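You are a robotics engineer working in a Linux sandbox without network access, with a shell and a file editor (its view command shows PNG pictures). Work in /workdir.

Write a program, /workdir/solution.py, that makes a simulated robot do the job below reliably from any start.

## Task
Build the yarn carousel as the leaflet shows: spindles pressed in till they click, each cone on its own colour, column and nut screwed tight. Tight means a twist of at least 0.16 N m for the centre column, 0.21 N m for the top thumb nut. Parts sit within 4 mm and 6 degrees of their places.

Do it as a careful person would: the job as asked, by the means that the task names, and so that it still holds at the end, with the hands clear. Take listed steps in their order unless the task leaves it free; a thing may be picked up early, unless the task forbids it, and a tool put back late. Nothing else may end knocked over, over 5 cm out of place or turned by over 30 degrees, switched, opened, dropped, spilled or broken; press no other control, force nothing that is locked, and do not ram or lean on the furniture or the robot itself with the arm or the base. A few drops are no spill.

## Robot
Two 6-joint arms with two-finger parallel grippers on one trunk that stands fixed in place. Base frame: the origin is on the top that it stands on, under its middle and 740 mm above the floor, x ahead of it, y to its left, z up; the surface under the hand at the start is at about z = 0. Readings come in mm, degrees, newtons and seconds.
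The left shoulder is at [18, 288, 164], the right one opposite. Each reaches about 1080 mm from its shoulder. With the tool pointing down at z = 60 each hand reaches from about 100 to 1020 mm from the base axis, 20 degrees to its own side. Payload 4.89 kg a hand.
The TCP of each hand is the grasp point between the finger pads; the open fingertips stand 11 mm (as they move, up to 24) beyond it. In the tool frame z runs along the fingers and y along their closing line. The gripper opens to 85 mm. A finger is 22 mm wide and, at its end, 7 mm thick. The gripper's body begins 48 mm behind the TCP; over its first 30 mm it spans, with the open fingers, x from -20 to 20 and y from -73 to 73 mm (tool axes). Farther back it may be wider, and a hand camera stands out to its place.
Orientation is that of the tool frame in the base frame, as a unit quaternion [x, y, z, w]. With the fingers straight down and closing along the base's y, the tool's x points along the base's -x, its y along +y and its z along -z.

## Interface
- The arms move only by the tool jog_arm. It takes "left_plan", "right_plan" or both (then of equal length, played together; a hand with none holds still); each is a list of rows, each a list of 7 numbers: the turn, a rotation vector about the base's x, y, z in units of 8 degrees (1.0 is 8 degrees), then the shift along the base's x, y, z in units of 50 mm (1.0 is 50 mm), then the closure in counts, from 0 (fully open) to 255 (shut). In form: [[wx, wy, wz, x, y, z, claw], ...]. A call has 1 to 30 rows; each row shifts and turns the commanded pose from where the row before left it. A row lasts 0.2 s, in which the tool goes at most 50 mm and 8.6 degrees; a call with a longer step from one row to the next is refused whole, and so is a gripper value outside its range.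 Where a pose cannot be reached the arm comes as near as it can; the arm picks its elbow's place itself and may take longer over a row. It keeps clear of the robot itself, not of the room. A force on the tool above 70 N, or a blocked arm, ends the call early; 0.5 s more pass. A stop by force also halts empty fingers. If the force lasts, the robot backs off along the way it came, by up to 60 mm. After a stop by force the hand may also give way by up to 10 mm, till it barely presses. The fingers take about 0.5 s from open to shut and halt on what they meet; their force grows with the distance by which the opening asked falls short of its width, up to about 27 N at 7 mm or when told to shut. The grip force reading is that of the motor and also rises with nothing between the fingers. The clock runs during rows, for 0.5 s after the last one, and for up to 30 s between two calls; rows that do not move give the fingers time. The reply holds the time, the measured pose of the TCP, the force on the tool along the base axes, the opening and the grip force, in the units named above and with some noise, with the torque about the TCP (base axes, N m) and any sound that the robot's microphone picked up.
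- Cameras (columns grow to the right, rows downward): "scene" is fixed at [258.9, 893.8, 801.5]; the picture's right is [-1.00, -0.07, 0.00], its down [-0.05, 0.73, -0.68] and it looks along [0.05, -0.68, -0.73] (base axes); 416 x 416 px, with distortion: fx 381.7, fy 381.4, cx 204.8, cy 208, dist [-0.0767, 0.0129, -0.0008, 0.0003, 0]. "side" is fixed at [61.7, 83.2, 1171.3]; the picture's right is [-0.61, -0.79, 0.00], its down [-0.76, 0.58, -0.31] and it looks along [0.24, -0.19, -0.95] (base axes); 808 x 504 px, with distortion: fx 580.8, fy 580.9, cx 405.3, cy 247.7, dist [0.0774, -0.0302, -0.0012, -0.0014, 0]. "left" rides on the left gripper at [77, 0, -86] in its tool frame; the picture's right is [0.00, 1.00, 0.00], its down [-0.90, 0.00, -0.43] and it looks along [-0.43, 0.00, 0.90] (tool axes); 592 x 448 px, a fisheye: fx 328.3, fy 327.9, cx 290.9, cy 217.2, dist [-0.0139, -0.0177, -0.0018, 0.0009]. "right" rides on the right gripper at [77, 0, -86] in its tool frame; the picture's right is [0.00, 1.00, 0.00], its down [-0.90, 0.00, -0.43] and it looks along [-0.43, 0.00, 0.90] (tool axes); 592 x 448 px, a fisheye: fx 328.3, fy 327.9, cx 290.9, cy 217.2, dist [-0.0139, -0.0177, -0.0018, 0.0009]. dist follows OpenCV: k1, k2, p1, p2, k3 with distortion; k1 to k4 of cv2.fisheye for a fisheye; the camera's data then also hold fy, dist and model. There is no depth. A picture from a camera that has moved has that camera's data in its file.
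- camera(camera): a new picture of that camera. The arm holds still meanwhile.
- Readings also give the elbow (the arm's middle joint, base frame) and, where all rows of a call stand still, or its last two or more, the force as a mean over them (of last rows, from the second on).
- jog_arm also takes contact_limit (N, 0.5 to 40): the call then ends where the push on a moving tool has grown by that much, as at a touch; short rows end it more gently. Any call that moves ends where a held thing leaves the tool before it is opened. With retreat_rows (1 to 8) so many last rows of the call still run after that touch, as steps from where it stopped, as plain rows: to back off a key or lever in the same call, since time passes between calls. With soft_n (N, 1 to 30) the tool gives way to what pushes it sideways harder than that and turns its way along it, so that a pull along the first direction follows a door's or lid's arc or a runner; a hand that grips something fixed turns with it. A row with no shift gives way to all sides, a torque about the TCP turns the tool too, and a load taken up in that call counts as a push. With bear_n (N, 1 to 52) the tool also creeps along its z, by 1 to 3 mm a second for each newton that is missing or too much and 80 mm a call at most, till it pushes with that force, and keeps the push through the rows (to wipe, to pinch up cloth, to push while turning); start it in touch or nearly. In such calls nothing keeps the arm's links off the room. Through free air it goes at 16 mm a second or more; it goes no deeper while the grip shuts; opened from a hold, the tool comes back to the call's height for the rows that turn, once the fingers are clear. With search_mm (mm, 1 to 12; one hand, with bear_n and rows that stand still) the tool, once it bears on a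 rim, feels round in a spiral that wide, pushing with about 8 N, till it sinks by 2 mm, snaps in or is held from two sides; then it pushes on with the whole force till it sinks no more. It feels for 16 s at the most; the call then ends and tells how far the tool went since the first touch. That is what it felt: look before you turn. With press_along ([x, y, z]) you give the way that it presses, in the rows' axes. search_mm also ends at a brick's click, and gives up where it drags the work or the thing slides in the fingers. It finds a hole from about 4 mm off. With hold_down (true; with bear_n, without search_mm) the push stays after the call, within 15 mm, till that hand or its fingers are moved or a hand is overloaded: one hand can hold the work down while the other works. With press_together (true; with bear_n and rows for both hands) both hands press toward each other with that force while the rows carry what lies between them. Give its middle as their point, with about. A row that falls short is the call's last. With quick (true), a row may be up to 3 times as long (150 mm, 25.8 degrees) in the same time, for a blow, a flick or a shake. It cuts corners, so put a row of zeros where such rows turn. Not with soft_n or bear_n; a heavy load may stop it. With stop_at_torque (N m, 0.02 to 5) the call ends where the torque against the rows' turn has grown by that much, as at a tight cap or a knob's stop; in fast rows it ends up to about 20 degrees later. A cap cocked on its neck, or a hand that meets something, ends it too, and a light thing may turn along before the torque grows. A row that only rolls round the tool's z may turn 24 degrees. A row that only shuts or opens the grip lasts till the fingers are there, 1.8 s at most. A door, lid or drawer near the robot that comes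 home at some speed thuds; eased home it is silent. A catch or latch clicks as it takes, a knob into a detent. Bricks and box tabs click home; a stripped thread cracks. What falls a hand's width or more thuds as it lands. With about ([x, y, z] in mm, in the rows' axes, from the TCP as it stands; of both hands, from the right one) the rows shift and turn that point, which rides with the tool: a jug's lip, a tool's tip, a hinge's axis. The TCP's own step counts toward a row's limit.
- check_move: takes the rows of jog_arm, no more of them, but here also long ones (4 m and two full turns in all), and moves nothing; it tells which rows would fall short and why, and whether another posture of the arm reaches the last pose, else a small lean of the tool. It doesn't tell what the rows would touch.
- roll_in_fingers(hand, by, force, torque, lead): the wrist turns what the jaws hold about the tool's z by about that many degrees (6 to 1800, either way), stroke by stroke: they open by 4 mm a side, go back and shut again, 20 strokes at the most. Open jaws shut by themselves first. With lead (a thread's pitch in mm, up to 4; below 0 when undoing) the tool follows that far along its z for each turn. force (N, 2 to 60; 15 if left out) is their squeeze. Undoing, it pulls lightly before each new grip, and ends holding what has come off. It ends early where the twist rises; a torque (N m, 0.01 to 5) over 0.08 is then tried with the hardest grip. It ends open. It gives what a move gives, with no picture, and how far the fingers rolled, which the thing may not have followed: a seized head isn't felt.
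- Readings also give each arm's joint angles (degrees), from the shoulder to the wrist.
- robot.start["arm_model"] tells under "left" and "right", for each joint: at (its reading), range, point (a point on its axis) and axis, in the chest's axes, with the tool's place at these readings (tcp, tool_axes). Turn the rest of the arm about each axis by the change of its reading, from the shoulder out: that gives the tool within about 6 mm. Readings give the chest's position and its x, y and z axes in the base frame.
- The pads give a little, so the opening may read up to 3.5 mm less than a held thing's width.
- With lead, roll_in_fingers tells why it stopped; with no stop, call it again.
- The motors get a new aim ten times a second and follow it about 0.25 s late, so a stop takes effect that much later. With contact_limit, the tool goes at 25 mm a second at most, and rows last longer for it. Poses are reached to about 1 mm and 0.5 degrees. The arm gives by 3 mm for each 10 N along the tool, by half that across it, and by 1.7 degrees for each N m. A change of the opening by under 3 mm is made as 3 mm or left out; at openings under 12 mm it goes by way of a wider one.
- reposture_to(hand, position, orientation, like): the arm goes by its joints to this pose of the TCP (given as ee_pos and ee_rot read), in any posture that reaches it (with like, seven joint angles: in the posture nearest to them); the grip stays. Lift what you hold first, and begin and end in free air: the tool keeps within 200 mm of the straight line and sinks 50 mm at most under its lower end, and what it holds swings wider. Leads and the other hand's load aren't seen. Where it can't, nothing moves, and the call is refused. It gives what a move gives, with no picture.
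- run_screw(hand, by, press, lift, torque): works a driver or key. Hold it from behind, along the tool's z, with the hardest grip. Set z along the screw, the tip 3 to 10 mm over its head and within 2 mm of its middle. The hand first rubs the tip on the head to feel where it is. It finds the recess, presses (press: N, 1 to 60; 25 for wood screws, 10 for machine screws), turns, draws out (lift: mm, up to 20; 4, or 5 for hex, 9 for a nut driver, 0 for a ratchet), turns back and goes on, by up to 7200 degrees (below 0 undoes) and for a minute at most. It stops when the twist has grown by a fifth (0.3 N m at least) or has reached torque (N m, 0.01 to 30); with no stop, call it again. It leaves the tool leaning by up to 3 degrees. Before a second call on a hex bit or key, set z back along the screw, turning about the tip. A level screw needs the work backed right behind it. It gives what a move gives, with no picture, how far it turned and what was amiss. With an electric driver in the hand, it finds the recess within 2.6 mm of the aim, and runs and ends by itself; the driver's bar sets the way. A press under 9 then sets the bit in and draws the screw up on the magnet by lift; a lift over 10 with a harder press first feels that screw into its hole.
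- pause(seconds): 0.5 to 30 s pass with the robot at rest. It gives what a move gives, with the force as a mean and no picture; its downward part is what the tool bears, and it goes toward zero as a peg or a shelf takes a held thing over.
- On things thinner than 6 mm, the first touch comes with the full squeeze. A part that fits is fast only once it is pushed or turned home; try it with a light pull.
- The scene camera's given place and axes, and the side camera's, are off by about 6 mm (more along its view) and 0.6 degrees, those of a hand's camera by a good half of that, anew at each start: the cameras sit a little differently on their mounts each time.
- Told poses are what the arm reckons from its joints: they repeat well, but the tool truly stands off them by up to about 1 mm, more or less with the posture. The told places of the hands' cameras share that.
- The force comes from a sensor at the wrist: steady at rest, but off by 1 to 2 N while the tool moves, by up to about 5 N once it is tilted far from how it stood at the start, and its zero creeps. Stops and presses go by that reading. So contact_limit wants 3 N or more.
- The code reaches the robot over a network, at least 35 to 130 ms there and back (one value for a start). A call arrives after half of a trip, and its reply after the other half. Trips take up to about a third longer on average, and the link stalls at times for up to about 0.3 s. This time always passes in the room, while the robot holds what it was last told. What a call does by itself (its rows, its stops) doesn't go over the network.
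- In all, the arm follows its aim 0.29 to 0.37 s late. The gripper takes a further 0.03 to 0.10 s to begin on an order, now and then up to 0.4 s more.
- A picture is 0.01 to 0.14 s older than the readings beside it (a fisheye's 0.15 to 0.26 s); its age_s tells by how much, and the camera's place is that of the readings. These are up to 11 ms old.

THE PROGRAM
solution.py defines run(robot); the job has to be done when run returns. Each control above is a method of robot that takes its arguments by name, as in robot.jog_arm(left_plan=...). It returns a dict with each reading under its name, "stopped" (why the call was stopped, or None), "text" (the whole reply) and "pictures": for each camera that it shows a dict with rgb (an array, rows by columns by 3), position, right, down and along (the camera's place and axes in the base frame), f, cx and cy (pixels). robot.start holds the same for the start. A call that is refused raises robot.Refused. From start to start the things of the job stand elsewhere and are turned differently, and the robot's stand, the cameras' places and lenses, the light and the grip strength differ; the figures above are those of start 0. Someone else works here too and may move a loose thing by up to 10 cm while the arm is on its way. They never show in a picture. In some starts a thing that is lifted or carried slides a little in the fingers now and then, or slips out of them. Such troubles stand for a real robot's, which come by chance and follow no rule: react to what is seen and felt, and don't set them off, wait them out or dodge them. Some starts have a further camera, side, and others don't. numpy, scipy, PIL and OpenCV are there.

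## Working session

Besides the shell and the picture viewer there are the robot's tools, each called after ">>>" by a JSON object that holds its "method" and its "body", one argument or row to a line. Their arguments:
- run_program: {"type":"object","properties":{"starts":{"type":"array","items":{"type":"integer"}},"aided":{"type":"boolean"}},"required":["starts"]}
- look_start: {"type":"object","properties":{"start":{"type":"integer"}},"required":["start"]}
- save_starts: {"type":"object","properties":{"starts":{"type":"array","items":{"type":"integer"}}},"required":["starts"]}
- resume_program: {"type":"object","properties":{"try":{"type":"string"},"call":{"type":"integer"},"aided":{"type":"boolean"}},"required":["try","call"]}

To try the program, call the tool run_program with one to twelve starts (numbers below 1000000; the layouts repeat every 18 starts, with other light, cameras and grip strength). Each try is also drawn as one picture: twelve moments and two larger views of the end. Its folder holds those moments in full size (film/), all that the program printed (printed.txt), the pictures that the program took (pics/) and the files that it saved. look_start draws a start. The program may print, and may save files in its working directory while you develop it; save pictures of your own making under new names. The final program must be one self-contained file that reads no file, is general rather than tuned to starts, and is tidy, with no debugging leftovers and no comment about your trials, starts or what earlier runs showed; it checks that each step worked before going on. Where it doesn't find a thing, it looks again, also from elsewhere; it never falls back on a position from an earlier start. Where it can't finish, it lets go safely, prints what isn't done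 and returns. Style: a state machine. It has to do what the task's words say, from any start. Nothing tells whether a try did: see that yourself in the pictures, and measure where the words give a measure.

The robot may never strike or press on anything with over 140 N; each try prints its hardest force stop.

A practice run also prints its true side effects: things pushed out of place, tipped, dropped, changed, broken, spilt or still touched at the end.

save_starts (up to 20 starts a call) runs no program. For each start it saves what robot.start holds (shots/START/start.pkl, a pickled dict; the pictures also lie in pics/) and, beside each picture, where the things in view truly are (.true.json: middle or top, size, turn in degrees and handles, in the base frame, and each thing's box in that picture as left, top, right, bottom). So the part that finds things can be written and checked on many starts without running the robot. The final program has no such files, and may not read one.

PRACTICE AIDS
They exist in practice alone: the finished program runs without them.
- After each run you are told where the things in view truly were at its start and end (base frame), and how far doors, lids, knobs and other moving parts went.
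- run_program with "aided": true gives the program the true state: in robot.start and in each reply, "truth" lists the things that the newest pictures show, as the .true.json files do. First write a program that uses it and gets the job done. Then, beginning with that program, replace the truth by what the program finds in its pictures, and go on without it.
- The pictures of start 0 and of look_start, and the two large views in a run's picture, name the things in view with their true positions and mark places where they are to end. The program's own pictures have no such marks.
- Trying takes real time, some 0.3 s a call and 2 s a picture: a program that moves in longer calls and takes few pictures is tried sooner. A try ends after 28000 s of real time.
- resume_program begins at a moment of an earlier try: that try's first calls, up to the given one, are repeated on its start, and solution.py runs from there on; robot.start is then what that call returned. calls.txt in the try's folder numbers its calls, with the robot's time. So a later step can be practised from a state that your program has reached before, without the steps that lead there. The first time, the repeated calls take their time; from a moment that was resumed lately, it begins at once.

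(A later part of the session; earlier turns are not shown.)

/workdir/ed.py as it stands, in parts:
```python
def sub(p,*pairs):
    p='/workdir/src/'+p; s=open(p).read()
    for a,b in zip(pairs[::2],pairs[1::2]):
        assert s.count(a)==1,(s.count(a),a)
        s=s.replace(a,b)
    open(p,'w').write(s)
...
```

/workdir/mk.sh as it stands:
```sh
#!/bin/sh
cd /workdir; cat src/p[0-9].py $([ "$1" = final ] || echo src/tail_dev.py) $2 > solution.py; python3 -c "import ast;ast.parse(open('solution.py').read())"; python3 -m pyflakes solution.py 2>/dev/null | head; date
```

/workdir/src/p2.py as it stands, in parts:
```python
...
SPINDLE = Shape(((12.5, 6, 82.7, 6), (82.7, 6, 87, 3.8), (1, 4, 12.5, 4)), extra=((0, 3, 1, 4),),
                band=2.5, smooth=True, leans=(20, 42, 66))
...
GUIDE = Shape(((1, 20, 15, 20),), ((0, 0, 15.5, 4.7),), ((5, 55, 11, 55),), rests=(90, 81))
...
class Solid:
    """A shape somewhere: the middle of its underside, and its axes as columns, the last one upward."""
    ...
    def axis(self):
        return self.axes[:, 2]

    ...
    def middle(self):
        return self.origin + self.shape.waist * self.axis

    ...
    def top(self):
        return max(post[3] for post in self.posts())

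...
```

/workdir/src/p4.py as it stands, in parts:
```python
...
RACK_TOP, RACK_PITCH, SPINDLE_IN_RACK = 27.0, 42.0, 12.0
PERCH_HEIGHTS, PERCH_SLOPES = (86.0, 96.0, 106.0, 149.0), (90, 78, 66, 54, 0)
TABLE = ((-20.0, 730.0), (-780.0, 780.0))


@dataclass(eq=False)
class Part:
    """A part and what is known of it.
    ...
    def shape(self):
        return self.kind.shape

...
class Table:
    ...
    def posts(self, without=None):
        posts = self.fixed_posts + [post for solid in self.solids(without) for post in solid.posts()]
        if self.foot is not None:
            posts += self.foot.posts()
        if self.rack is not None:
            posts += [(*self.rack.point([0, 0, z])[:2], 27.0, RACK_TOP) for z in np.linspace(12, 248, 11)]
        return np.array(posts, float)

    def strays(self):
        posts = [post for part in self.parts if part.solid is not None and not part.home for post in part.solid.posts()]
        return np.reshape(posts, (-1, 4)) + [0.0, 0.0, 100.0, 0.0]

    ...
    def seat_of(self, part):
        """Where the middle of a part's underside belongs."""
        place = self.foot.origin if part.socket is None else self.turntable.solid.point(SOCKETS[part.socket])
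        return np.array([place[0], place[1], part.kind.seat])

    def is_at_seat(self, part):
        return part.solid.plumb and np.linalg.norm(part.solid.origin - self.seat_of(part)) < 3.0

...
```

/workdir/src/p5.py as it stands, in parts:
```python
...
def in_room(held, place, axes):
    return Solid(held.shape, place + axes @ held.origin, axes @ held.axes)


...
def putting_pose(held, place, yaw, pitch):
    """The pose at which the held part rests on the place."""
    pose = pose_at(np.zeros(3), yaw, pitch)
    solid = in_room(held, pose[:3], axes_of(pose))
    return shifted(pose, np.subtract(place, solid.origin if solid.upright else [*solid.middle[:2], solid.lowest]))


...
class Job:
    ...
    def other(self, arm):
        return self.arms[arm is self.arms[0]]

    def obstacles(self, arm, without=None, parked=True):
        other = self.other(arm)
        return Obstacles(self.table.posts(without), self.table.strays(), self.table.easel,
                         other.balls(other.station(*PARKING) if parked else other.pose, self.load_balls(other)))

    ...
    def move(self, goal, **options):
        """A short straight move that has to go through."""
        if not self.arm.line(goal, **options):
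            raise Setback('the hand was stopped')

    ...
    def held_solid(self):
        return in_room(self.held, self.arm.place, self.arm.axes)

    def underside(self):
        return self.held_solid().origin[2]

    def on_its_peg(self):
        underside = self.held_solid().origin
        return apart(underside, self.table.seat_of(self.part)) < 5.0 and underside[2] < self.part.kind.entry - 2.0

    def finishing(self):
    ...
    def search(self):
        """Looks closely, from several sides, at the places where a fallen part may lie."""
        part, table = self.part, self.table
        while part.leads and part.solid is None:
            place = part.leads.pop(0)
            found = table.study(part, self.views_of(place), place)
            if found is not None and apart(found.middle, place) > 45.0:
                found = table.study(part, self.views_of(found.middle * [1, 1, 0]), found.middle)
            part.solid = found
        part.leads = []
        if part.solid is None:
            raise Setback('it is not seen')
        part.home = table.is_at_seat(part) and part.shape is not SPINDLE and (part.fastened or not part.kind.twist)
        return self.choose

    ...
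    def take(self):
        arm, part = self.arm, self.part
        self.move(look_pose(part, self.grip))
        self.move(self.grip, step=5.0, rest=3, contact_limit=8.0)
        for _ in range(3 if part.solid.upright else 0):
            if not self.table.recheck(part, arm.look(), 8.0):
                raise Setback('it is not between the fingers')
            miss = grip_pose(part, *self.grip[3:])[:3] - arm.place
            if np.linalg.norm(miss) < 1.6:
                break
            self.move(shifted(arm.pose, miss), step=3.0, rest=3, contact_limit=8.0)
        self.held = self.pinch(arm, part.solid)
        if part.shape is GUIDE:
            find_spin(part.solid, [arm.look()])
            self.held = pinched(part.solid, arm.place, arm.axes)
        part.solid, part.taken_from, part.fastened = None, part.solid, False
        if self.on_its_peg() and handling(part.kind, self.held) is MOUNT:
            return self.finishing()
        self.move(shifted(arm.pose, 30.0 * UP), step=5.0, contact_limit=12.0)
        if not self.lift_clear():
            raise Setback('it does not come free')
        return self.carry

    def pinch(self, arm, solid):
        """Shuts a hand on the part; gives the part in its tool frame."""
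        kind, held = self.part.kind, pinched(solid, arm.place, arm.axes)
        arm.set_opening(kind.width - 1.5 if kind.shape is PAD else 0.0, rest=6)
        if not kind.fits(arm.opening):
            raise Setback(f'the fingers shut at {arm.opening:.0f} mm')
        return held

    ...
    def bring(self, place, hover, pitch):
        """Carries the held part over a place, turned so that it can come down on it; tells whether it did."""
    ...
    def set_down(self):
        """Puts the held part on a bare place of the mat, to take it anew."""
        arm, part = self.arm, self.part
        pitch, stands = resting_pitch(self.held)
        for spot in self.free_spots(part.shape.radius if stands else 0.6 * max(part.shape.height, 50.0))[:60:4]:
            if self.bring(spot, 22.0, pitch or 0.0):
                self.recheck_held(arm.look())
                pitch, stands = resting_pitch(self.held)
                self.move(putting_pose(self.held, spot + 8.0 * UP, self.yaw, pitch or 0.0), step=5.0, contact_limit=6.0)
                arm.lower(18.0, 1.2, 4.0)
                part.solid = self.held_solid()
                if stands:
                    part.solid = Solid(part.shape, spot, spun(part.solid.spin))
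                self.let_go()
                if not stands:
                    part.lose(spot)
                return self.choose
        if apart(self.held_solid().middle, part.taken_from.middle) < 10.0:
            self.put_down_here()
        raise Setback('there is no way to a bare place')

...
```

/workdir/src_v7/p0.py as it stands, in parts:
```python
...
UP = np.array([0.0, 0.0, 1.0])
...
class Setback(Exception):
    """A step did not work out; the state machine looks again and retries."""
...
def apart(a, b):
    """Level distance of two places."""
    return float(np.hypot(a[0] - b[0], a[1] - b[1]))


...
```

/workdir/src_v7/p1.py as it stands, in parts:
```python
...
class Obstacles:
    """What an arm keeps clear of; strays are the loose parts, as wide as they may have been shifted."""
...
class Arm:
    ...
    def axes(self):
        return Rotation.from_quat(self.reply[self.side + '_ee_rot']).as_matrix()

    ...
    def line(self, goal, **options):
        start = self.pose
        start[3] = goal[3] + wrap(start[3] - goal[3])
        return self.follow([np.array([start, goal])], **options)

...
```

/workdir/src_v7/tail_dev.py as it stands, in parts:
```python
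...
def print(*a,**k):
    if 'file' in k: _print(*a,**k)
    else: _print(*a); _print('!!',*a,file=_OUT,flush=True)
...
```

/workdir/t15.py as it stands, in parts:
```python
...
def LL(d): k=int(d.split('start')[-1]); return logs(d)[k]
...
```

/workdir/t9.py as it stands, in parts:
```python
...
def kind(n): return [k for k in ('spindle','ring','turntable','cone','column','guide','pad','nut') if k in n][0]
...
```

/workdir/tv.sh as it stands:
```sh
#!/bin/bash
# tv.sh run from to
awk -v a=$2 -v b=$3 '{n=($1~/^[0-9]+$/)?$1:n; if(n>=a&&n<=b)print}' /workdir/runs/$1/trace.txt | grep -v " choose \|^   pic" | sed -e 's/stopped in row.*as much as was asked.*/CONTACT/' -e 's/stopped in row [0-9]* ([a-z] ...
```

```bash
cd /workdir && sed -n 1,60p runs/036_start100/trace.txt | cut -c1-220; cat > t21.py <<'E'
from t15 import *
d='runs/036_start100'; L=LL(d)
for i,e in enumerate(L[:26]): print(i,e['tag'],e['side'],e['place'].round(),[(t['centre'],t['tilt']) for t in tr(e,'guide')+tr(e,'foot')])
E
python3 t21.py
```

```text
0 rise  left [282.2  84.6 292.9 -77.9  -0.1]
0 survey yarn guide left [282.2  84.6 292.9 -77.9  -0.1]
   pic 0
   pic 1
   pic 2
   pic 3
   pic 4
   pic 5
   pic 6
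   pic 7
   pic 8
   pic 9
   pic 10
   pic 11
   pic 12
   pic 13
   pic 14
      cpu 8
49 search yarn guide left [ 291.8   56.   172.3 -251.    10. ]
   pic 15
   pic 16
   pic 17
   pic 18
   pic 19
   pic 20
   pic 21
   pic 22
   pic 23
      found (array([184.1, 190. ,   0. ]), array([  0.,   0., 100.]))
      cpu 6
78 choose yarn guide left [ 197.   162.7  172.3 -244.8   10. ]
78 approach yarn guide left [ 197.   162.7  172.3 -244.8   10. ]
80 aim yarn guide left [188.  186.9  62.6 -38.    0. ]
   pic 24
81 take yarn guide left [188.  186.9  62.6 -38.    0. ]
      83 left 1138.9 [188.1, 188.8, 26.0] F [-0.8, 0.2, 0.3] op 61.2 [8.0] 
   pic 25
      85 left 1140.5 [188.7, 186.7, 25.1] F [-0.5, -0.1, -0.6] op 61.2 [8.0] 
   pic 26
   pic 27
      89 left 1145.2 [188.1, 186.6, 54.9] F [-1.2, 0.3, -1.1] op 39.6 [12.0] 
      held [ 5.2 -0.  25.2] -0.1 under 29.7 op 39.6
89 carry yarn guide left [188.3 184.7  55.2 -36.    0. ]
91 align yarn guide left [286.7  81.9 233.2 -31.5  -0.1]
   pic 28
      held [ 5.2  0.6 25.2] -0.1 under 208.0 op 39.6
92 insert yarn guide left [286.7  81.9 233.2 -31.5  -0.1]
      96 left 1156.2 [289.4, 81.4, 202.2] F [-1.0, -0.6, -0.5] op 39.6 [5.0] 
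      held [ 5.2  0.6 25.2] -0.1 under 177.0 op 39.6
96 slide_home yarn guide left [289.   79.8 201.6 -31.5  -0.1]
      97 left 1159.0 [289.5, 81.4, 169.4] F [-0.3, -0.1, -0.6] op 39.6 [9.0] 
      98 left 1161.2 [289.0, 81.6, 165.2] F [-0.7, -0.1, 1.4] op 39.6 [5.0] stopped in row 8 (left hand): the force on the tool changed by as much as was asked; the commanded pose now lies on the row's line, as far along
      held [ 5.2  0.6 25.2] -0.1 under 140.0 op 39.6
98 release yarn guide left [289.   81.6 165.2 -32.2   0. ]
100 turn_spokes yarn guide left [289.   81.6 200.  -32.2   0. ]
   pic 29
101 verify yarn guide left [289.   81.6 200.  -32.2   0. ]
   pic 30
102 choose yarn guide left [289.   81.6 200.  -32.2   0. ]
102 approach felt pad left [289.   81.6 200.  -32.2   0. ]
0 survey left [332. 546. 390.] [([277.0, 83.0, 185.0], 44), ([282.0, 84.0, 34.0], 0)]
1 survey left [528. 460. 390.] [([277.0, 83.0, 185.0], 44), ([282.0, 84.0, 34.0], 0)]
2 survey left [483. 194. 390.] [([277.0, 83.0, 185.0], 44), ([282.0, 84.0, 34.0], 0)]
3 survey left [294. 187. 390.] [([277.0, 83.0, 185.0], 44), ([282.0, 84.0, 34.0], 0)]
4 survey left [112. 125. 390.] [([277.0, 83.0, 185.0], 44), ([282.0, 84.0, 34.0], 0)]
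5 survey right [ 332. -546.  390.] [([277.0, 83.0, 185.0], 44), ([282.0, 84.0, 34.0], 0)]
6 survey right [ 528. -460.  389.] [([277.0, 83.0, 185.0], 44), ([282.0, 84.0, 34.0], 0)]
7 survey right [ 484. -194.  390.] [([277.0, 83.0, 185.0], 44), ([282.0, 84.0, 34.0], 0)]
8 survey right [ 294. -186.  390.] [([277.0, 83.0, 185.0], 44), ([282.0, 84.0, 34.0], 0)]
9 survey right [ 113. -125.  390.] [([277.0, 83.0, 185.0], 44), ([282.0, 84.0, 34.0], 0)]
10 survey left [319. 111. 169.] [([277.0, 83.0, 185.0], 44), ([282.0, 84.0, 34.0], 0)]
11 survey left [333.  32. 158.] [([277.0, 83.0, 185.0], 44), ([282.0, 84.0, 34.0], 0)]
12 survey left [240. 129. 164.] [([184.0, 189.0, 8.0], 0), ([285.0, 84.0, 34.0], 0)]
13 survey left [255.  49. 169.] [([184.0, 189.0, 8.0], 0), ([285.0, 84.0, 34.0], 0)]
14 survey left [292.  57. 172.] [([184.0, 189.0, 8.0], 0), ([285.0, 84.0, 34.0], 0)]
15 search left [319. 111. 169.] [([184.0, 189.0, 8.0], 0), ([285.0, 84.0, 34.0], 0)]
16 search left [334.  33. 158.] [([184.0, 189.0, 8.0], 0), ([285.0, 84.0, 34.0], 0)]
17 search left [240. 129. 164.] [([184.0, 189.0, 8.0], 0), ([285.0, 84.0, 34.0], 0)]
18 search left [255.  50. 168.] [([184.0, 189.0, 8.0], 0), ([285.0, 84.0, 34.0], 0)]
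19 search left [292.  57. 172.] [([184.0, 189.0, 8.0], 0), ([285.0, 84.0, 34.0], 0)]
20 search left [219. 221. 168.] [([184.0, 189.0, 8.0], 0), ([285.0, 84.0, 34.0], 0)]
21 search left [240. 145. 158.] [([184.0, 189.0, 8.0], 0), ([285.0, 84.0, 34.0], 0)]
22 search left [162. 153. 168.] [([184.0, 189.0, 8.0], 0), ([285.0, 84.0, 34.0], 0)]
23 search left [196. 164. 172.] [([184.0, 189.0, 8.0], 0), ([285.0, 84.0, 34.0], 0)]
24 aim left [188. 189.  62.] [([184.0, 189.0, 8.0], 0), ([285.0, 84.0, 34.0], 0)]
25 take left [188. 189.  26.] [([184.0, 189.0, 8.0], 0), ([285.0, 84.0, 34.0], 0)]
```

```bash
cd /workdir && cat > e19.py <<'E'
from ed import *
sub('p4.py',"""            posts += self.foot.posts()
""","""            posts += self.foot.posts()
        if self.column.home and any(part.leads for part in self.parts):
            posts += [(*self.foot.origin[:2], *PERCH_ROOM)]
""","PERCH_HEIGHTS, PERCH_SLOPES = (86.0, 96.0, 106.0, 149.0), (90, 78, 66, 54, 0)\n",
"""
# A part that falls on the built carousel may stay perched: at these heights and slopes, within this radius and top.
PERCH_HEIGHTS, PERCH_SLOPES, PERCH_ROOM = (86.0, 96.0, 106.0, 149.0), (90, 78, 66, 50, 0), (75.0, 225.0)

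""")
E
grep -n "leads" src/p*.py | cut -c1-160; grep -n "\.posts(" src/p*.py | cut -c1-150
```

```text
src/p4.py:49:    leads: places at which to look for it, once it is lost
src/p4.py:63:    leads: list = field(default_factory=list)
src/p4.py:74:        self.solid, self.home, self.leads = None, False, [place * [1, 1, 0]]
src/p4.py:227:    def leads(self, part):
src/p5.py:359:            self.part.leads = table.leads(self.part) + [table.foot.origin]
src/p5.py:366:        while part.leads and part.solid is None:
src/p5.py:367:            place = part.leads.pop(0)
src/p5.py:372:        part.leads = []
src/p5.py:385:            return self.search if part.leads else self.survey
src/p2.py:103:        return max(post[3] for post in self.posts())
src/p4.py:98:        posts = self.fixed_posts + [post for solid in self.solids(without) for post in solid.posts()]
src/p4.py:100:            posts += self.foot.posts()
src/p4.py:106:        posts = [post for part in self.parts if part.solid is not None and not part.home for post in part.solid.posts()]
src/p4.py:140:        posts = self.posts(part)
src/p4.py:222:        posts = self.posts()
src/p5.py:216:        return Obstacles(self.table.posts(without), self.table.strays(), self.table.easel,
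src/p5.py:555:        room = np.minimum(gap_to_posts(column, self.table.posts()), self.table.easel.gap(column) - 30.0)
```

```bash
cd /workdir && cat > e19.py <<'E'
from ed import *
sub('p4.py',"PERCH_HEIGHTS, PERCH_SLOPES = (86.0, 96.0, 106.0, 149.0), (90, 78, 66, 54, 0)\n","",
"TABLE = ((-20.0, 730.0), (-780.0, 780.0))\n","""TABLE = ((-20.0, 730.0), (-780.0, 780.0))

# A part that falls on the built carousel may stay perched: at these heights and slopes, within this radius and top.
PERCH_HEIGHTS, PERCH_SLOPES, PERCH_ROOM = (86.0, 96.0, 106.0, 149.0), (90, 78, 66, 50, 0), (75.0, 225.0)
""")
sub('p5.py',"""        other = self.other(arm)
        return Obstacles(self.table.posts(without), self.table.strays(), self.table.easel,
""","""        other, posts = self.other(arm), self.table.posts(without)
        if self.table.column.home and self.part is not None and self.part.solid is None and self.held is None:
            posts = np.vstack([posts, [*self.table.foot.origin[:2], *PERCH_ROOM]])
        return Obstacles(posts, self.table.strays(), self.table.easel,
""","""        underside = self.held_solid().origin
        return apart(underside, self.table.seat_of(self.part)) < 5.0 and underside[2] < self.part.kind.entry - 2.0
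""","""        solid, seat = self.held_solid(), self.table.seat_of(self.part)
        return apart(solid.origin, seat) < 5.0 and solid.origin[2] < self.part.kind.entry - 2.0 and solid.axis[2] > 0.96
""")
E
python3 e19.py && ./mk.sh dev src/s_res.py; cat src/p[0-9].py | awk 'length>120'
```

```text
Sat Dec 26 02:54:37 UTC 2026
```

>>> {"method": "resume_program", "body": {
  "try": "035_start100",
  "call": 498,
  "aided": true
}}

```text
start 100: the program ran to its end; ended at 1652 s after 252 calls; force stops 0; side effects: none; picture: runs/037_start100/film.png
truly, at the start (base frame, mm): iron foot middle [282.0, 83.0, 34.0], turned 0.0 degrees; thrust ring middle [453.0, 102.0, 4.0], turned 109.0 degrees; turntable middle [238.0, 307.0, 17.0], turned 161.0 degrees; yarn cone middle [106.0, 28.0, 32.0], turned -39.0 degrees; yarn cone middle [253.0, -211.0, 32.0], turned 121.0 degrees; yarn cone middle [560.0, -273.0, 32.0], turned 65.0 degrees; yarn cone middle [522.0, -169.0, 32.0], turned 123.0 degrees; yarn cone middle [111.0, -111.0, 32.0], turned -80.0 degrees; yarn cone middle [328.0, -104.0, 32.0], turned 37.0 degrees; yarn guide middle [468.0, 466.0, 8.0], turned -41.0 degrees; felt needle pad middle [249.0, -449.0, 8.0], turned -21.0 degrees; centre column middle [438.0, 327.0, 64.0], turned 4.0 degrees; cone spindle middle [414.0, -59.0, 56.0], turned 5.0 degrees; cone spindle middle [418.0, -101.0, 56.0], turned 5.0 degrees; cone spindle middle [422.0, -143.0, 56.0], turned 5.0 degrees; cone spindle middle [426.0, -185.0, 56.0], turned 5.0 degrees
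truly, at the end (base frame, mm): iron foot middle [282.0, 84.0, 34.0], turned 0.0 degrees; turntable middle [282.0, 84.0, 37.0], turned 90.0 degrees; yarn cone middle [283.0, 145.0, 68.0], turned -31.0 degrees; yarn cone middle [229.0, 115.0, 68.0], turned 164.0 degrees; yarn cone middle [229.0, 54.0, 68.0], turned 158.0 degrees; yarn cone middle [282.0, 21.0, 68.0], turned 114.0 degrees; yarn cone middle [337.0, 52.0, 68.0], turned -91.0 degrees; yarn cone middle [337.0, 114.0, 68.0], turned 125.0 degrees; yarn guide middle [283.0, 84.0, 148.0], turned 108.0 degrees; felt needle pad middle [283.0, 83.0, 164.0], turned 67.0 degrees; centre column middle [282.0, 84.0, 119.0], turned -36.0 degrees; cone spindle middle [283.0, 146.0, 68.0], turned 53.0 degrees; cone spindle middle [229.0, 115.0, 68.0], turned 42.0 degrees; cone spindle middle [229.0, 53.0, 68.0], turned 44.0 degrees; cone spindle middle [282.0, 22.0, 68.0], turned 38.0 degrees; cone spindle middle [336.0, 52.0, 68.0], turned -49.0 degrees
yarn guide: it stuck on the way down
yarn guide: it stuck on the way down
yarn guide: it stuck on the way down
yarn guide: it stuck on the way down
yarn guide: the hand was stopped
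yarn guide: it stuck on the way down
thumb nut: the hand was stopped
The carousel is built.
```

```bash
cd /workdir; ./tv.sh 037_start100 30 175 170; cat > t21.py <<'E'
from t15 import *
d='runs/037_start100'; L=LL(d)
for i,e in enumerate(L):
  if i>12 and e['part']=='yarn guide': print(i,e['tag'],e['place'].round(),[(t['centre'],t['tilt'],t['yaw']) for t in tr(e,'guide')],None if e['held'] is None else S.in_room(S.Solid(S.GUIDE,*e['held']),e['place'],e['axes']).middle.round())
E
python3 t21.py
```

```text
49 search yarn guide left [ 299.5 33.8 305.3 -251. 10. ]
 found (array([282.3, 84.6, 179.1]), array([-67. , -7.1, 73.9]))
 cpu 42
65 approach yarn guide left [ 300. 33.9 305.3 -251. 10. ]
68 aim yarn guide left [ 236.2 48.4 268.8 -138.1 -30. ]
69 take yarn guide left [ 236.2 48.4 268.8 -138.1 -30. ]
 71 left 1142.1 [267.5, 75.4, 196.7] F [-1.4, 0.3, 0.0] op 61.2 [8.0] 
 73 left 1143.8 [266.6, 74.0, 198.1] F [-0.7, 0.4, -0.4] op 61.2 [8.0] 
 77 left 1148.6 [266.8, 74.4, 228.4] F [-0.7, 0.1, -1.1] op 40.4 [12.0] 
 78 left 1150.5 [266.8, 73.4, 238.1] F [-0.5, 0.6, -1.2] op 40.4 [np.float64(10.0)] 
 held [ 5.9 0. 26.3] 4.8 under 218.3 op 40.4
78 carry yarn guide left [ 266.6 74.2 239.1 -134.4 -30. ]
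80 align yarn guide left [285.6 82.9 234.7 -31.1 4.8]
 held [ 5.9 0. 26.3] 4.8 under 206.6 op 40.4
81 insert yarn guide left [285.6 82.9 234.7 -31.1 4.8]
 85 left 1160.6 [285.1, 82.3, 212.4] F [-1.1, -0.6, 0.9] op 40.4 [5.0] CONTACT
 86 left 1168.4 [284.7, 79.1, 203.3] F [-1.1, 0.7, 0.4] op 40.4 [6.0, 4.0, [0, 0, -1]] went: [-0.3, -3.3, -8.7] / : it sank and bears again, or is held from two sides; th
 held [ 5.9 0. 26.3] 4.8 under 176.6 op 40.4
86 slide_home yarn guide left [284.7 79.1 203.3 -30.8 3.8]
 87 left 1169.8 [284.7, 79.2, 202.9] F [-1.2, 0.9, -0.6] op 40.4 [9.0] CONTACT
 88 left 1171.2 [284.5, 78.9, 203.1] F [-0.8, 0.4, -0.6] op 40.4 [5.0] CONTACT
 89 left 1173.2 [284.5, 78.9, 202.9] F [-1.1, 0.4, -0.4] op 40.4 [10.0] CONTACT
!! yarn guide: it stuck on the way down
 held [ 5.9 0. 26.3] 4.8 under 176.2 op 40.4
89 recover yarn guide left [284.5 78.9 202.9 -30.7 3.8]
 90 left 1175.2 [284.8, 78.7, 216.5] F [-0.7, 0.3, -1.1] op 40.4 [np.float64(10.0)] 
90 carry yarn guide left [284.5 78.9 217. -30.7 3.8]
92 align yarn guide left [ 278.9 82.9 234.7 -150.8 4.8]
 held [ 5.9 0. 26.3] 4.8 under 207.4 op 40.4
93 insert yarn guide left [ 278.9 82.9 234.7 -150.8 4.8]
 97 left 1186.1 [278.2, 83.5, 210.6] F [-1.4, 0.9, 0.5] op 40.4 [5.0] CONTACT
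 98 left 1189.8 [277.5, 84.1, 203.5] F [-1.0, -0.6, 1.2] op 40.4 [6.0, 5.0, [0, 0, -1]] went: [-0.7, 0.7, -7.1] / : it sank and bears again, or is held from two sides; th
 held [ 5.9 0. 26.3] 4.8 under 176.7 op 40.4
98 slide_home yarn guide left [ 277.5 84.1 203.5 -150.9 5.4]
 99 left 1191.1 [277.6, 84.0, 203.1] F [-0.9, 0.1, 1.0] op 40.4 [9.0] CONTACT
 100 left 1192.5 [277.3, 84.2, 203.2] F [-0.8, -0.4, 1.5] op 40.4 [5.0] CONTACT
 101 left 1194.2 [277.4, 84.2, 203.1] F [-0.9, 0.0, 1.8] op 40.4 [10.0] CONTACT
!! yarn guide: it stuck on the way down
 held [ 5.9 0. 26.3] 4.8 under 176.4 op 40.4
101 recover yarn guide left [ 277.4 84.2 203.1 -150.9 5.1]
 102 left 1196.3 [277.4, 84.0, 216.2] F [-1.0, -0.5, -1.3] op 40.4 [np.float64(11.8)] 
102 carry yarn guide left [ 277.4 84.2 216.9 -150.9 5.1]
104 align yarn guide left [285.2 83. 234.7 -31. 4.8]
 held [ 5.9 0. 26.3] 4.8 under 207.5 op 40.4
105 insert yarn guide left [285.2 83. 234.7 -31. 4.8]
 109 left 1206.8 [285.8, 82.5, 212.5] F [-1.4, -0.3, 0.2] op 40.4 [5.0] CONTACT
 110 left 1216.3 [284.6, 79.0, 203.5] F [-1.4, 0.3, 0.8] op 40.4 [6.0, 6.0, [0, 0, -1]] went: [-0.9, -3.4, -8.9] / : it sank and bears again, or is held from two sides; t
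 held [ 5.9 0. 26.3] 4.8 under 176.8 op 40.4
110 slide_home yarn guide left [284.6 79. 203.5 -30.8 4. ]
 111 left 1217.6 [284.7, 79.1, 202.8] F [-1.4, 0.3, 0.2] op 40.0 [9.0] CONTACT
 112 left 1219.1 [284.5, 78.9, 203.0] F [-1.1, 0.4, 0.6] op 40.0 [5.0] CONTACT
 113 left 1221.0 [284.5, 78.9, 203.0] F [-1.2, 0.7, 0.6] op 40.0 [10.0] CONTACT
!! yarn guide: it stuck on the way down
 held [ 5.9 0. 26.3] 4.8 under 176.3 op 40.0
113 recover yarn guide left [284.5 78.9 203. -30.6 4. ]
 114 left 1223.0 [284.5, 78.8, 216.7] F [-1.1, 0.0, -1.4] op 40.0 [np.float64(10.6)] 
114 carry yarn guide left [284.5 78.9 217. -30.6 4. ]
116 align yarn guide left [ 278.9 82.7 234.7 -151. 4.8]
 held [ 5.9 0. 26.3] 4.8 under 207.2 op 40.0
117 insert yarn guide left [ 278.9 82.7 234.7 -151. 4.8]
 121 left 1233.5 [279.0, 83.2, 211.3] F [-0.9, 0.3, 1.0] op 40.0 [5.0] CONTACT
 122 left 1238.0 [277.6, 83.9, 203.2] F [-1.3, 0.0, 1.2] op 40.0 [6.0, 7.0, [0, 0, -1]] went: [-1.8, 0.7, -8.0] / : it sank and bears again, or is held from two sides; th
 held [ 5.9 0. 26.3] 4.8 under 176.5 op 40.0
122 slide_home yarn guide left [ 277.6 83.9 203.2 -151.2 4.7]
 123 left 1239.3 [277.6, 84.2, 202.9] F [-1.6, -0.3, 0.3] op 40.0 [9.0] CONTACT
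 124 left 1240.7 [277.6, 84.2, 203.0] F [-1.9, -0.8, 0.3] op 40.0 [5.0] CONTACT
 125 left 1242.5 [277.6, 84.2, 202.9] F [-1.9, -0.4, 0.5] op 40.0 [10.0] CONTACT
!! yarn guide: it stuck on the way down
 held [ 5.9 0. 26.3] 4.8 under 176.2 op 40.0
125 recover yarn guide left [ 277.6 84.2 202.9 -151.1 4.9]
 126 left 1244.6 [277.3, 84.4, 216.6] F [-1.1, -0.4, 0.3] op 40.0 [np.float64(10.5)] 
126 set_down yarn guide left [ 277.6 84.2 216.8 -151.1 4.9]
 131 left 1255.1 [203.4, -123.0, 43.6] F [-0.7, -1.1, 0.4] op 40.0 [6.0] CONTACT
!! yarn guide: the hand was stopped
131 recover yarn guide left [ 203.4 -123. 43.6 -30.8 4.2]
131 carry yarn guide left [ 203.4 -123. 43.6 -30.8 4.2]
133 align yarn guide left [282.6 88.3 234.7 89.1 4.8]
 held [ 5.9 0. 26.3] 4.8 under 208.5 op 40.0
134 insert yarn guide left [282.6 88.3 234.7 89.1 4.8]
 138 left 1267.4 [283.2, 86.9, 211.5] F [0.3, -0.6, 0.7] op 40.0 [5.0] CONTACT
 139 left 1273.3 [285.3, 87.6, 203.0] F [-0.5, -1.4, 0.6] op 40.0 [6.0, 7.0, [0, 0, -1]] went: [2.4, 0.6, -8.4] / : it sank and bears again, or is held from two sides; th
 held [ 5.9 0. 26.3] 4.8 under 176.3 op 40.0
139 slide_home yarn guide left [285.3 87.6 203. 89.1 4.9]
 140 left 1274.6 [285.3, 87.5, 202.9] F [-0.7, -0.6, 0.5] op 40.0 [9.0] CONTACT
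 141 left 1276.0 [285.5, 87.5, 203.0] F [-0.4, 0.2, 0.7] op 40.0 [5.0] CONTACT
 142 left 1277.6 [285.1, 87.7, 204.5] F [-2.1, 0.2, 1.6] op 38.8 [10.0] CONTACT
!! yarn guide: it stuck on the way down
 held [ 5.9 0. 26.3] 4.8 under 177.8 op 38.8
142 recover yarn guide left [285.1 87.7 204.5 89.1 4.9]
 143 left 1279.6 [285.1, 87.8, 216.7] F [-1.0, -0.2, -0.2] op 27.2 [np.float64(11.6)] 
 144 left 1281.3 [285.1, 87.1, 209.4] F [-1.2, -0.2, 0.9] op 27.2 [4.0] CONTACT
146 search yarn guide left [285. 87.9 242.8 88.9 4.6]
 found (array([282.8, 84.7, 139.9]), array([ -1.3, 1.6, 100. ]))
 cpu 4
162 approach felt pad left [ 302.5 32.5 305.3 -250.9 10. ]
166 aim felt pad right [ 261.2 -457.8 61.5 -30. -15. ]
167 take felt pad right [ 261.2 -457.8 61.5 -30. -15. ]
 169 right 1326.2 [252.6, -452.1, 27.1] F [1.2, 1.8, 2.0] op 63.2 [8.0] 
 172 right 1330.6 [252.8, -452.2, 56.5] F [0.8, 1.4, 0.7] op 42.4 [12.0] 
 held [-3. -0. 27.3] -15.2 under 29.4 op 42.4
172 carry felt pad right [ 252.5 -452.8 56.8 -30. -15. ]
172 set_down felt pad right [ 252.5 -452.8 56.8 -30. -15. ]
13 survey [235.  20. 298.] [([277.0, 83.0, 185.0], 44, -133.0)] None
14 survey [299.  34. 304.] [([277.0, 83.0, 185.0], 44, -133.0)] None
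15 search [349. 130. 297.] [([277.0, 83.0, 185.0], 44, -133.0)] None
16 search [353.  12. 214.] [([277.0, 83.0, 185.0], 44, -133.0)] None
17 search [208. 161. 291.] [([277.0, 83.0, 185.0], 44, -133.0)] None
18 search [235.  20. 300.] [([277.0, 83.0, 185.0], 44, -133.0)] None
19 search [300.  34. 306.] [([277.0, 83.0, 185.0], 44, -133.0)] None
20 aim [236.  49. 268.] [([277.0, 83.0, 185.0], 44, -133.0)] None
21 take [268.  75. 197.] [([277.0, 83.0, 185.0], 44, -132.0)] None
22 take [267.  74. 198.] [([277.0, 83.0, 185.0], 44, -132.0)] None
23 take [267.  74. 199.] [([277.0, 83.0, 185.0], 44, -133.0)] [276.  83. 186.]
24 align [286.  83. 233.] [([283.0, 85.0, 215.0], 26, -30.0)] [283.  85. 215.]
25 align [279.  83. 234.] [([283.0, 84.0, 215.0], 26, -150.0)] [283.  84. 215.]
26 align [286.  83. 234.] [([283.0, 85.0, 216.0], 26, -31.0)] [283.  85. 215.]
27 align [279.  83. 234.] [([283.0, 85.0, 216.0], 27, -151.0)] [282.  85. 215.]
28 set_down [ 203. -122.   49.] [([201.0, -120.0, 31.0], 27, -31.0)] [ 200. -120.   30.]
29 align [282.  89. 235.] [([282.0, 86.0, 217.0], 28, 89.0)] [282.  85. 216.]
30 search [352. 128. 300.] [([283.0, 84.0, 148.0], 0, 110.0)] None
31 search [356.  10. 218.] [([283.0, 84.0, 148.0], 0, 110.0)] None
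32 search [211. 159. 292.] [([283.0, 84.0, 148.0], 0, 110.0)] None
33 search [238.  18. 300.] [([283.0, 84.0, 148.0], 0, 110.0)] None
34 search [302.  32. 306.] [([283.0, 84.0, 148.0], 0, 110.0)] None
```

```bash
cd /workdir && cat > e20.py <<'E'
from ed import *
sub('p5.py',
"""        part.home = table.is_at_seat(part) and part.shape is not SPINDLE and (part.fastened or not part.kind.twist)
""","""        done_by_sight = part.shape not in (SPINDLE, GUIDE) and (part.fastened or not part.kind.twist)
        part.home = done_by_sight and table.is_at_seat(part)
""",
"""        self.held = self.pinch(arm, part.solid)
        if part.shape is GUIDE:
""","""        askew = part.shape.squat and abs(part.solid.axis @ arm.axes[:, 1]) > 0.2
        self.held = self.pinch(arm, part.solid)
        if part.shape is GUIDE:
""","""            raise Setback('it does not come free')
        return self.carry
""","""            raise Setback('it does not come free')
        return self.set_down if askew else self.carry
""",
"if self.bring(spot, 22.0, pitch or 0.0):","if self.bring(spot, 22.0 + 15.0 * part.shape.squat, pitch or 0.0):",
"""                self.move(putting_pose(self.held, spot + 8.0 * UP, self.yaw, pitch or 0.0), step=5.0, contact_limit=6.0)
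""","""                just_above = putting_pose(self.held, spot + 8.0 * UP, self.yaw, pitch or 0.0)
                stands = arm.line(just_above, step=5.0, contact_limit=6.0) and stands
""")
E
python3 e20.py && python3 mkres.py 035_start100 "yarn guide" "felt pad,thumb nut" && ./mk.sh dev src/s_res.py; cat src/p[0-9].py | awk 'length>120'
```

```text
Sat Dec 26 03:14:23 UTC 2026
```

>>> {"method": "resume_program", "body": {
  "try": "035_start100",
  "call": 498,
  "aided": true
}}

```text
start 100: the program ran to its end; ended at 1755 s after 306 calls; force stops 0; side effects: none; picture: runs/038_start100/film.png
truly, at the start (base frame, mm): iron foot middle [282.0, 83.0, 34.0], turned 0.0 degrees; thrust ring middle [453.0, 102.0, 4.0], turned 109.0 degrees; turntable middle [238.0, 307.0, 17.0], turned 161.0 degrees; yarn cone middle [106.0, 28.0, 32.0], turned -39.0 degrees; yarn cone middle [253.0, -211.0, 32.0], turned 121.0 degrees; yarn cone middle [560.0, -273.0, 32.0], turned 65.0 degrees; yarn cone middle [522.0, -169.0, 32.0], turned 123.0 degrees; yarn cone middle [111.0, -111.0, 32.0], turned -80.0 degrees; yarn cone middle [328.0, -104.0, 32.0], turned 37.0 degrees; yarn guide middle [468.0, 466.0, 8.0], turned -41.0 degrees; felt needle pad middle [249.0, -449.0, 8.0], turned -21.0 degrees; centre column middle [438.0, 327.0, 64.0], turned 4.0 degrees; cone spindle middle [414.0, -59.0, 56.0], turned 5.0 degrees; cone spindle middle [418.0, -101.0, 56.0], turned 5.0 degrees; cone spindle middle [422.0, -143.0, 56.0], turned 5.0 degrees; cone spindle middle [426.0, -185.0, 56.0], turned 5.0 degrees
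truly, at the end (base frame, mm): iron foot middle [282.0, 84.0, 34.0], turned 0.0 degrees; turntable middle [282.0, 84.0, 37.0], turned 90.0 degrees; yarn cone middle [283.0, 145.0, 68.0], turned -31.0 degrees; yarn cone middle [229.0, 115.0, 68.0], turned 164.0 degrees; yarn cone middle [229.0, 54.0, 68.0], turned 158.0 degrees; yarn cone middle [282.0, 21.0, 68.0], turned 114.0 degrees; yarn cone middle [337.0, 52.0, 68.0], turned -91.0 degrees; yarn cone middle [337.0, 114.0, 68.0], turned 125.0 degrees; yarn guide middle [282.0, 83.0, 148.0], turned -152.0 degrees; felt needle pad middle [282.0, 83.0, 164.0], turned -6.0 degrees; centre column middle [282.0, 84.0, 119.0], turned -36.0 degrees; cone spindle middle [283.0, 146.0, 68.0], turned 53.0 degrees; cone spindle middle [229.0, 115.0, 68.0], turned 42.0 degrees; cone spindle middle [228.0, 53.0, 68.0], turned 44.0 degrees; cone spindle middle [282.0, 22.0, 68.0], turned 38.0 degrees; cone spindle middle [336.0, 52.0, 68.0], turned -49.0 degrees
felt pad: dropped on purpose
thumb nut: dropped on purpose
The carousel is built.
```

```bash
cd /workdir && ./tv.sh 038_start100 49 300 150 | grep -v "held\|^ [0-9]* \(left\|right\)" | head -70
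```

```text
49 search yarn guide left [ 299.5 33.8 305.3 -251. 10. ]
 found (array([282.3, 84.4, 179.2]), array([-67.1, -6.2, 73.9]))
 cpu 32
65 approach yarn guide left [ 299.8 34. 305.3 -251. 10. ]
68 aim yarn guide left [ 237.7 46.8 269. -135.9 -30. ]
69 take yarn guide left [ 237.7 46.8 269. -135.9 -30. ]
78 set_down yarn guide left [ 266.6 73.9 238.6 -133.9 -29.8]
85 search yarn guide left [ 197.4 -120.9 76.3 -150. 5.6]
 found (array([ 200.3, -122. , 0. ]), array([ 0., 0., 100.]))
102 approach yarn guide right [ 230.2 -116.2 172.3 -172.9 10. ]
104 aim yarn guide right [ 196. -124.6 62.6 31.1 0. ]
105 take yarn guide right [ 196. -124.6 62.6 31.1 0. ]
111 carry yarn guide right [ 196. -124.5 55.6 30.1 0. ]
113 align yarn guide right [277.9 82.5 232.7 28.5 0.1]
114 insert yarn guide right [277.9 82.5 232.7 28.5 0.1]
118 slide_home yarn guide right [277.1 78.9 201.4 28.5 0.1]
120 release yarn guide right [278. 80.3 165. 28.4 -0.1]
122 turn_spokes yarn guide right [278.4 79.5 200. 28.4 -0.1]
123 verify yarn guide right [278.4 79.5 200. 28.4 -0.1]
124 approach felt pad right [278.4 79.5 200. 28.4 -0.1]
127 aim felt pad right [ 261.1 -457.8 61.5 -30. -15. ]
128 take felt pad right [ 261.1 -457.8 61.5 -30. -15. ]
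133 carry felt pad right [ 252.5 -453.1 56.8 -30. -15. ]
133 set_down felt pad right [ 252.5 -453.1 56.8 -30. -15. ]
140 approach felt pad right [ 342.6 -502.8 60. -40. -14.5]
142 aim felt pad right [ 340. -500. 62.2 -45. 0. ]
143 take felt pad right [ 340. -500. 62.2 -45. 0. ]
148 carry felt pad right [ 338.3 -500.9 54.7 -45. 0. ]
150 align felt pad right [281.7 81.5 232.1 55.1 -0.1]
 DROP felt pad [ 8.2 -9.6 0. ]
!! felt pad: dropped on purpose
153 recover felt pad right [289.9 71.9 232.1 55.1 -0.1]
155 search felt pad right [290.4 72.4 281.9 55. -0.1]
 found (array([298.5, 43.3, 150.8]), array([-4.2, 29.4, 95.5]))
 cpu 8
172 approach felt pad left [ 314.6 24.3 305.3 -242.8 10. ]
175 aim felt pad left [298.1 46.1 219.5 -75. 0. ]
176 take felt pad left [298.1 46.1 219.5 -75. 0. ]
184 carry felt pad left [297.4 49.8 224.7 -75. 0. ]
184 set_down felt pad left [297.4 49.8 224.7 -75. 0. ]
191 search felt pad left [ 221.1 -105.3 73.2 -66.1 -16.6]
 found (array([ 222.8, -107.8, 0. ]), array([ 0., 0., 100.]))
208 approach felt pad right [ 249.1 -91.4 172.3 -163.5 10. ]
210 aim felt pad right [ 222.8 -107.8 62.2 45. 0. ]
211 take felt pad right [ 222.8 -107.8 62.2 45. 0. ]
216 carry felt pad right [ 222.6 -107.9 54.7 45. 0. ]
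218 align felt pad right [282.1 82.1 232. 55. 0.1]
219 insert felt pad right [282.1 82.1 232. 55. 0.1]
223 slide_home felt pad right [282.1 82.2 200.1 55. 0.1]
225 release felt pad right [282.1 82.6 180.3 55. 0.1]
227 verify felt pad right [282.1 82.6 216. 55. 0.2]
228 approach thumb nut right [282.1 82.6 216. 55. 0.2]
230 aim thumb nut right [ 411.9 -347.7 73.3 30. 0. ]
231 take thumb nut right [ 411.9 -347.7 73.3 30. 0. ]
236 carry thumb nut right [ 412.5 -347.8 56.3 30. 0. ]
238 align thumb nut right [281.9 81.6 234. 50. -0.1]
 DROP thumb nut [-17.7 -18.3 0. ]
!! thumb nut: dropped on purpose
241 recover thumb nut right [264.2 63.3 234. 50. -0.1]
243 search thumb nut right [264.5 62.8 283.6 50.1 -0.1]
 found (array([272.8, 52.3, 162.1]), array([-90.9, -41.5, -2.1]))
 cpu 35
260 approach thumb nut left [ 285.8 13.5 305.3 -246.3 10. ]
264 take thumb nut right [216. 26.4 221.4 24.5 37.5]
269 carry thumb nut right [248.5 41.2 220.4 24.5 37.5]
269 set_down thumb nut right [248.5 41.2 220.4 24.5 37.5]
276 approach thumb nut right [212.8 -83.7 70. -12.5 -54.1]
278 aim thumb nut right [200. -80. 73.3 45. 0. ]
279 approach thumb nut right [200. -80. 73.3 45. 0. ]
281 aim thumb nut right [191.7 -76.2 73.3 45. 0. ]
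```

```bash
cd /workdir && ./mk.sh && cp -r src src_v8 && timeout 300 python3 fuzz.py 2>&1 | grep -c Traceback
```

```text
0
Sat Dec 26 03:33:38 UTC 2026
```

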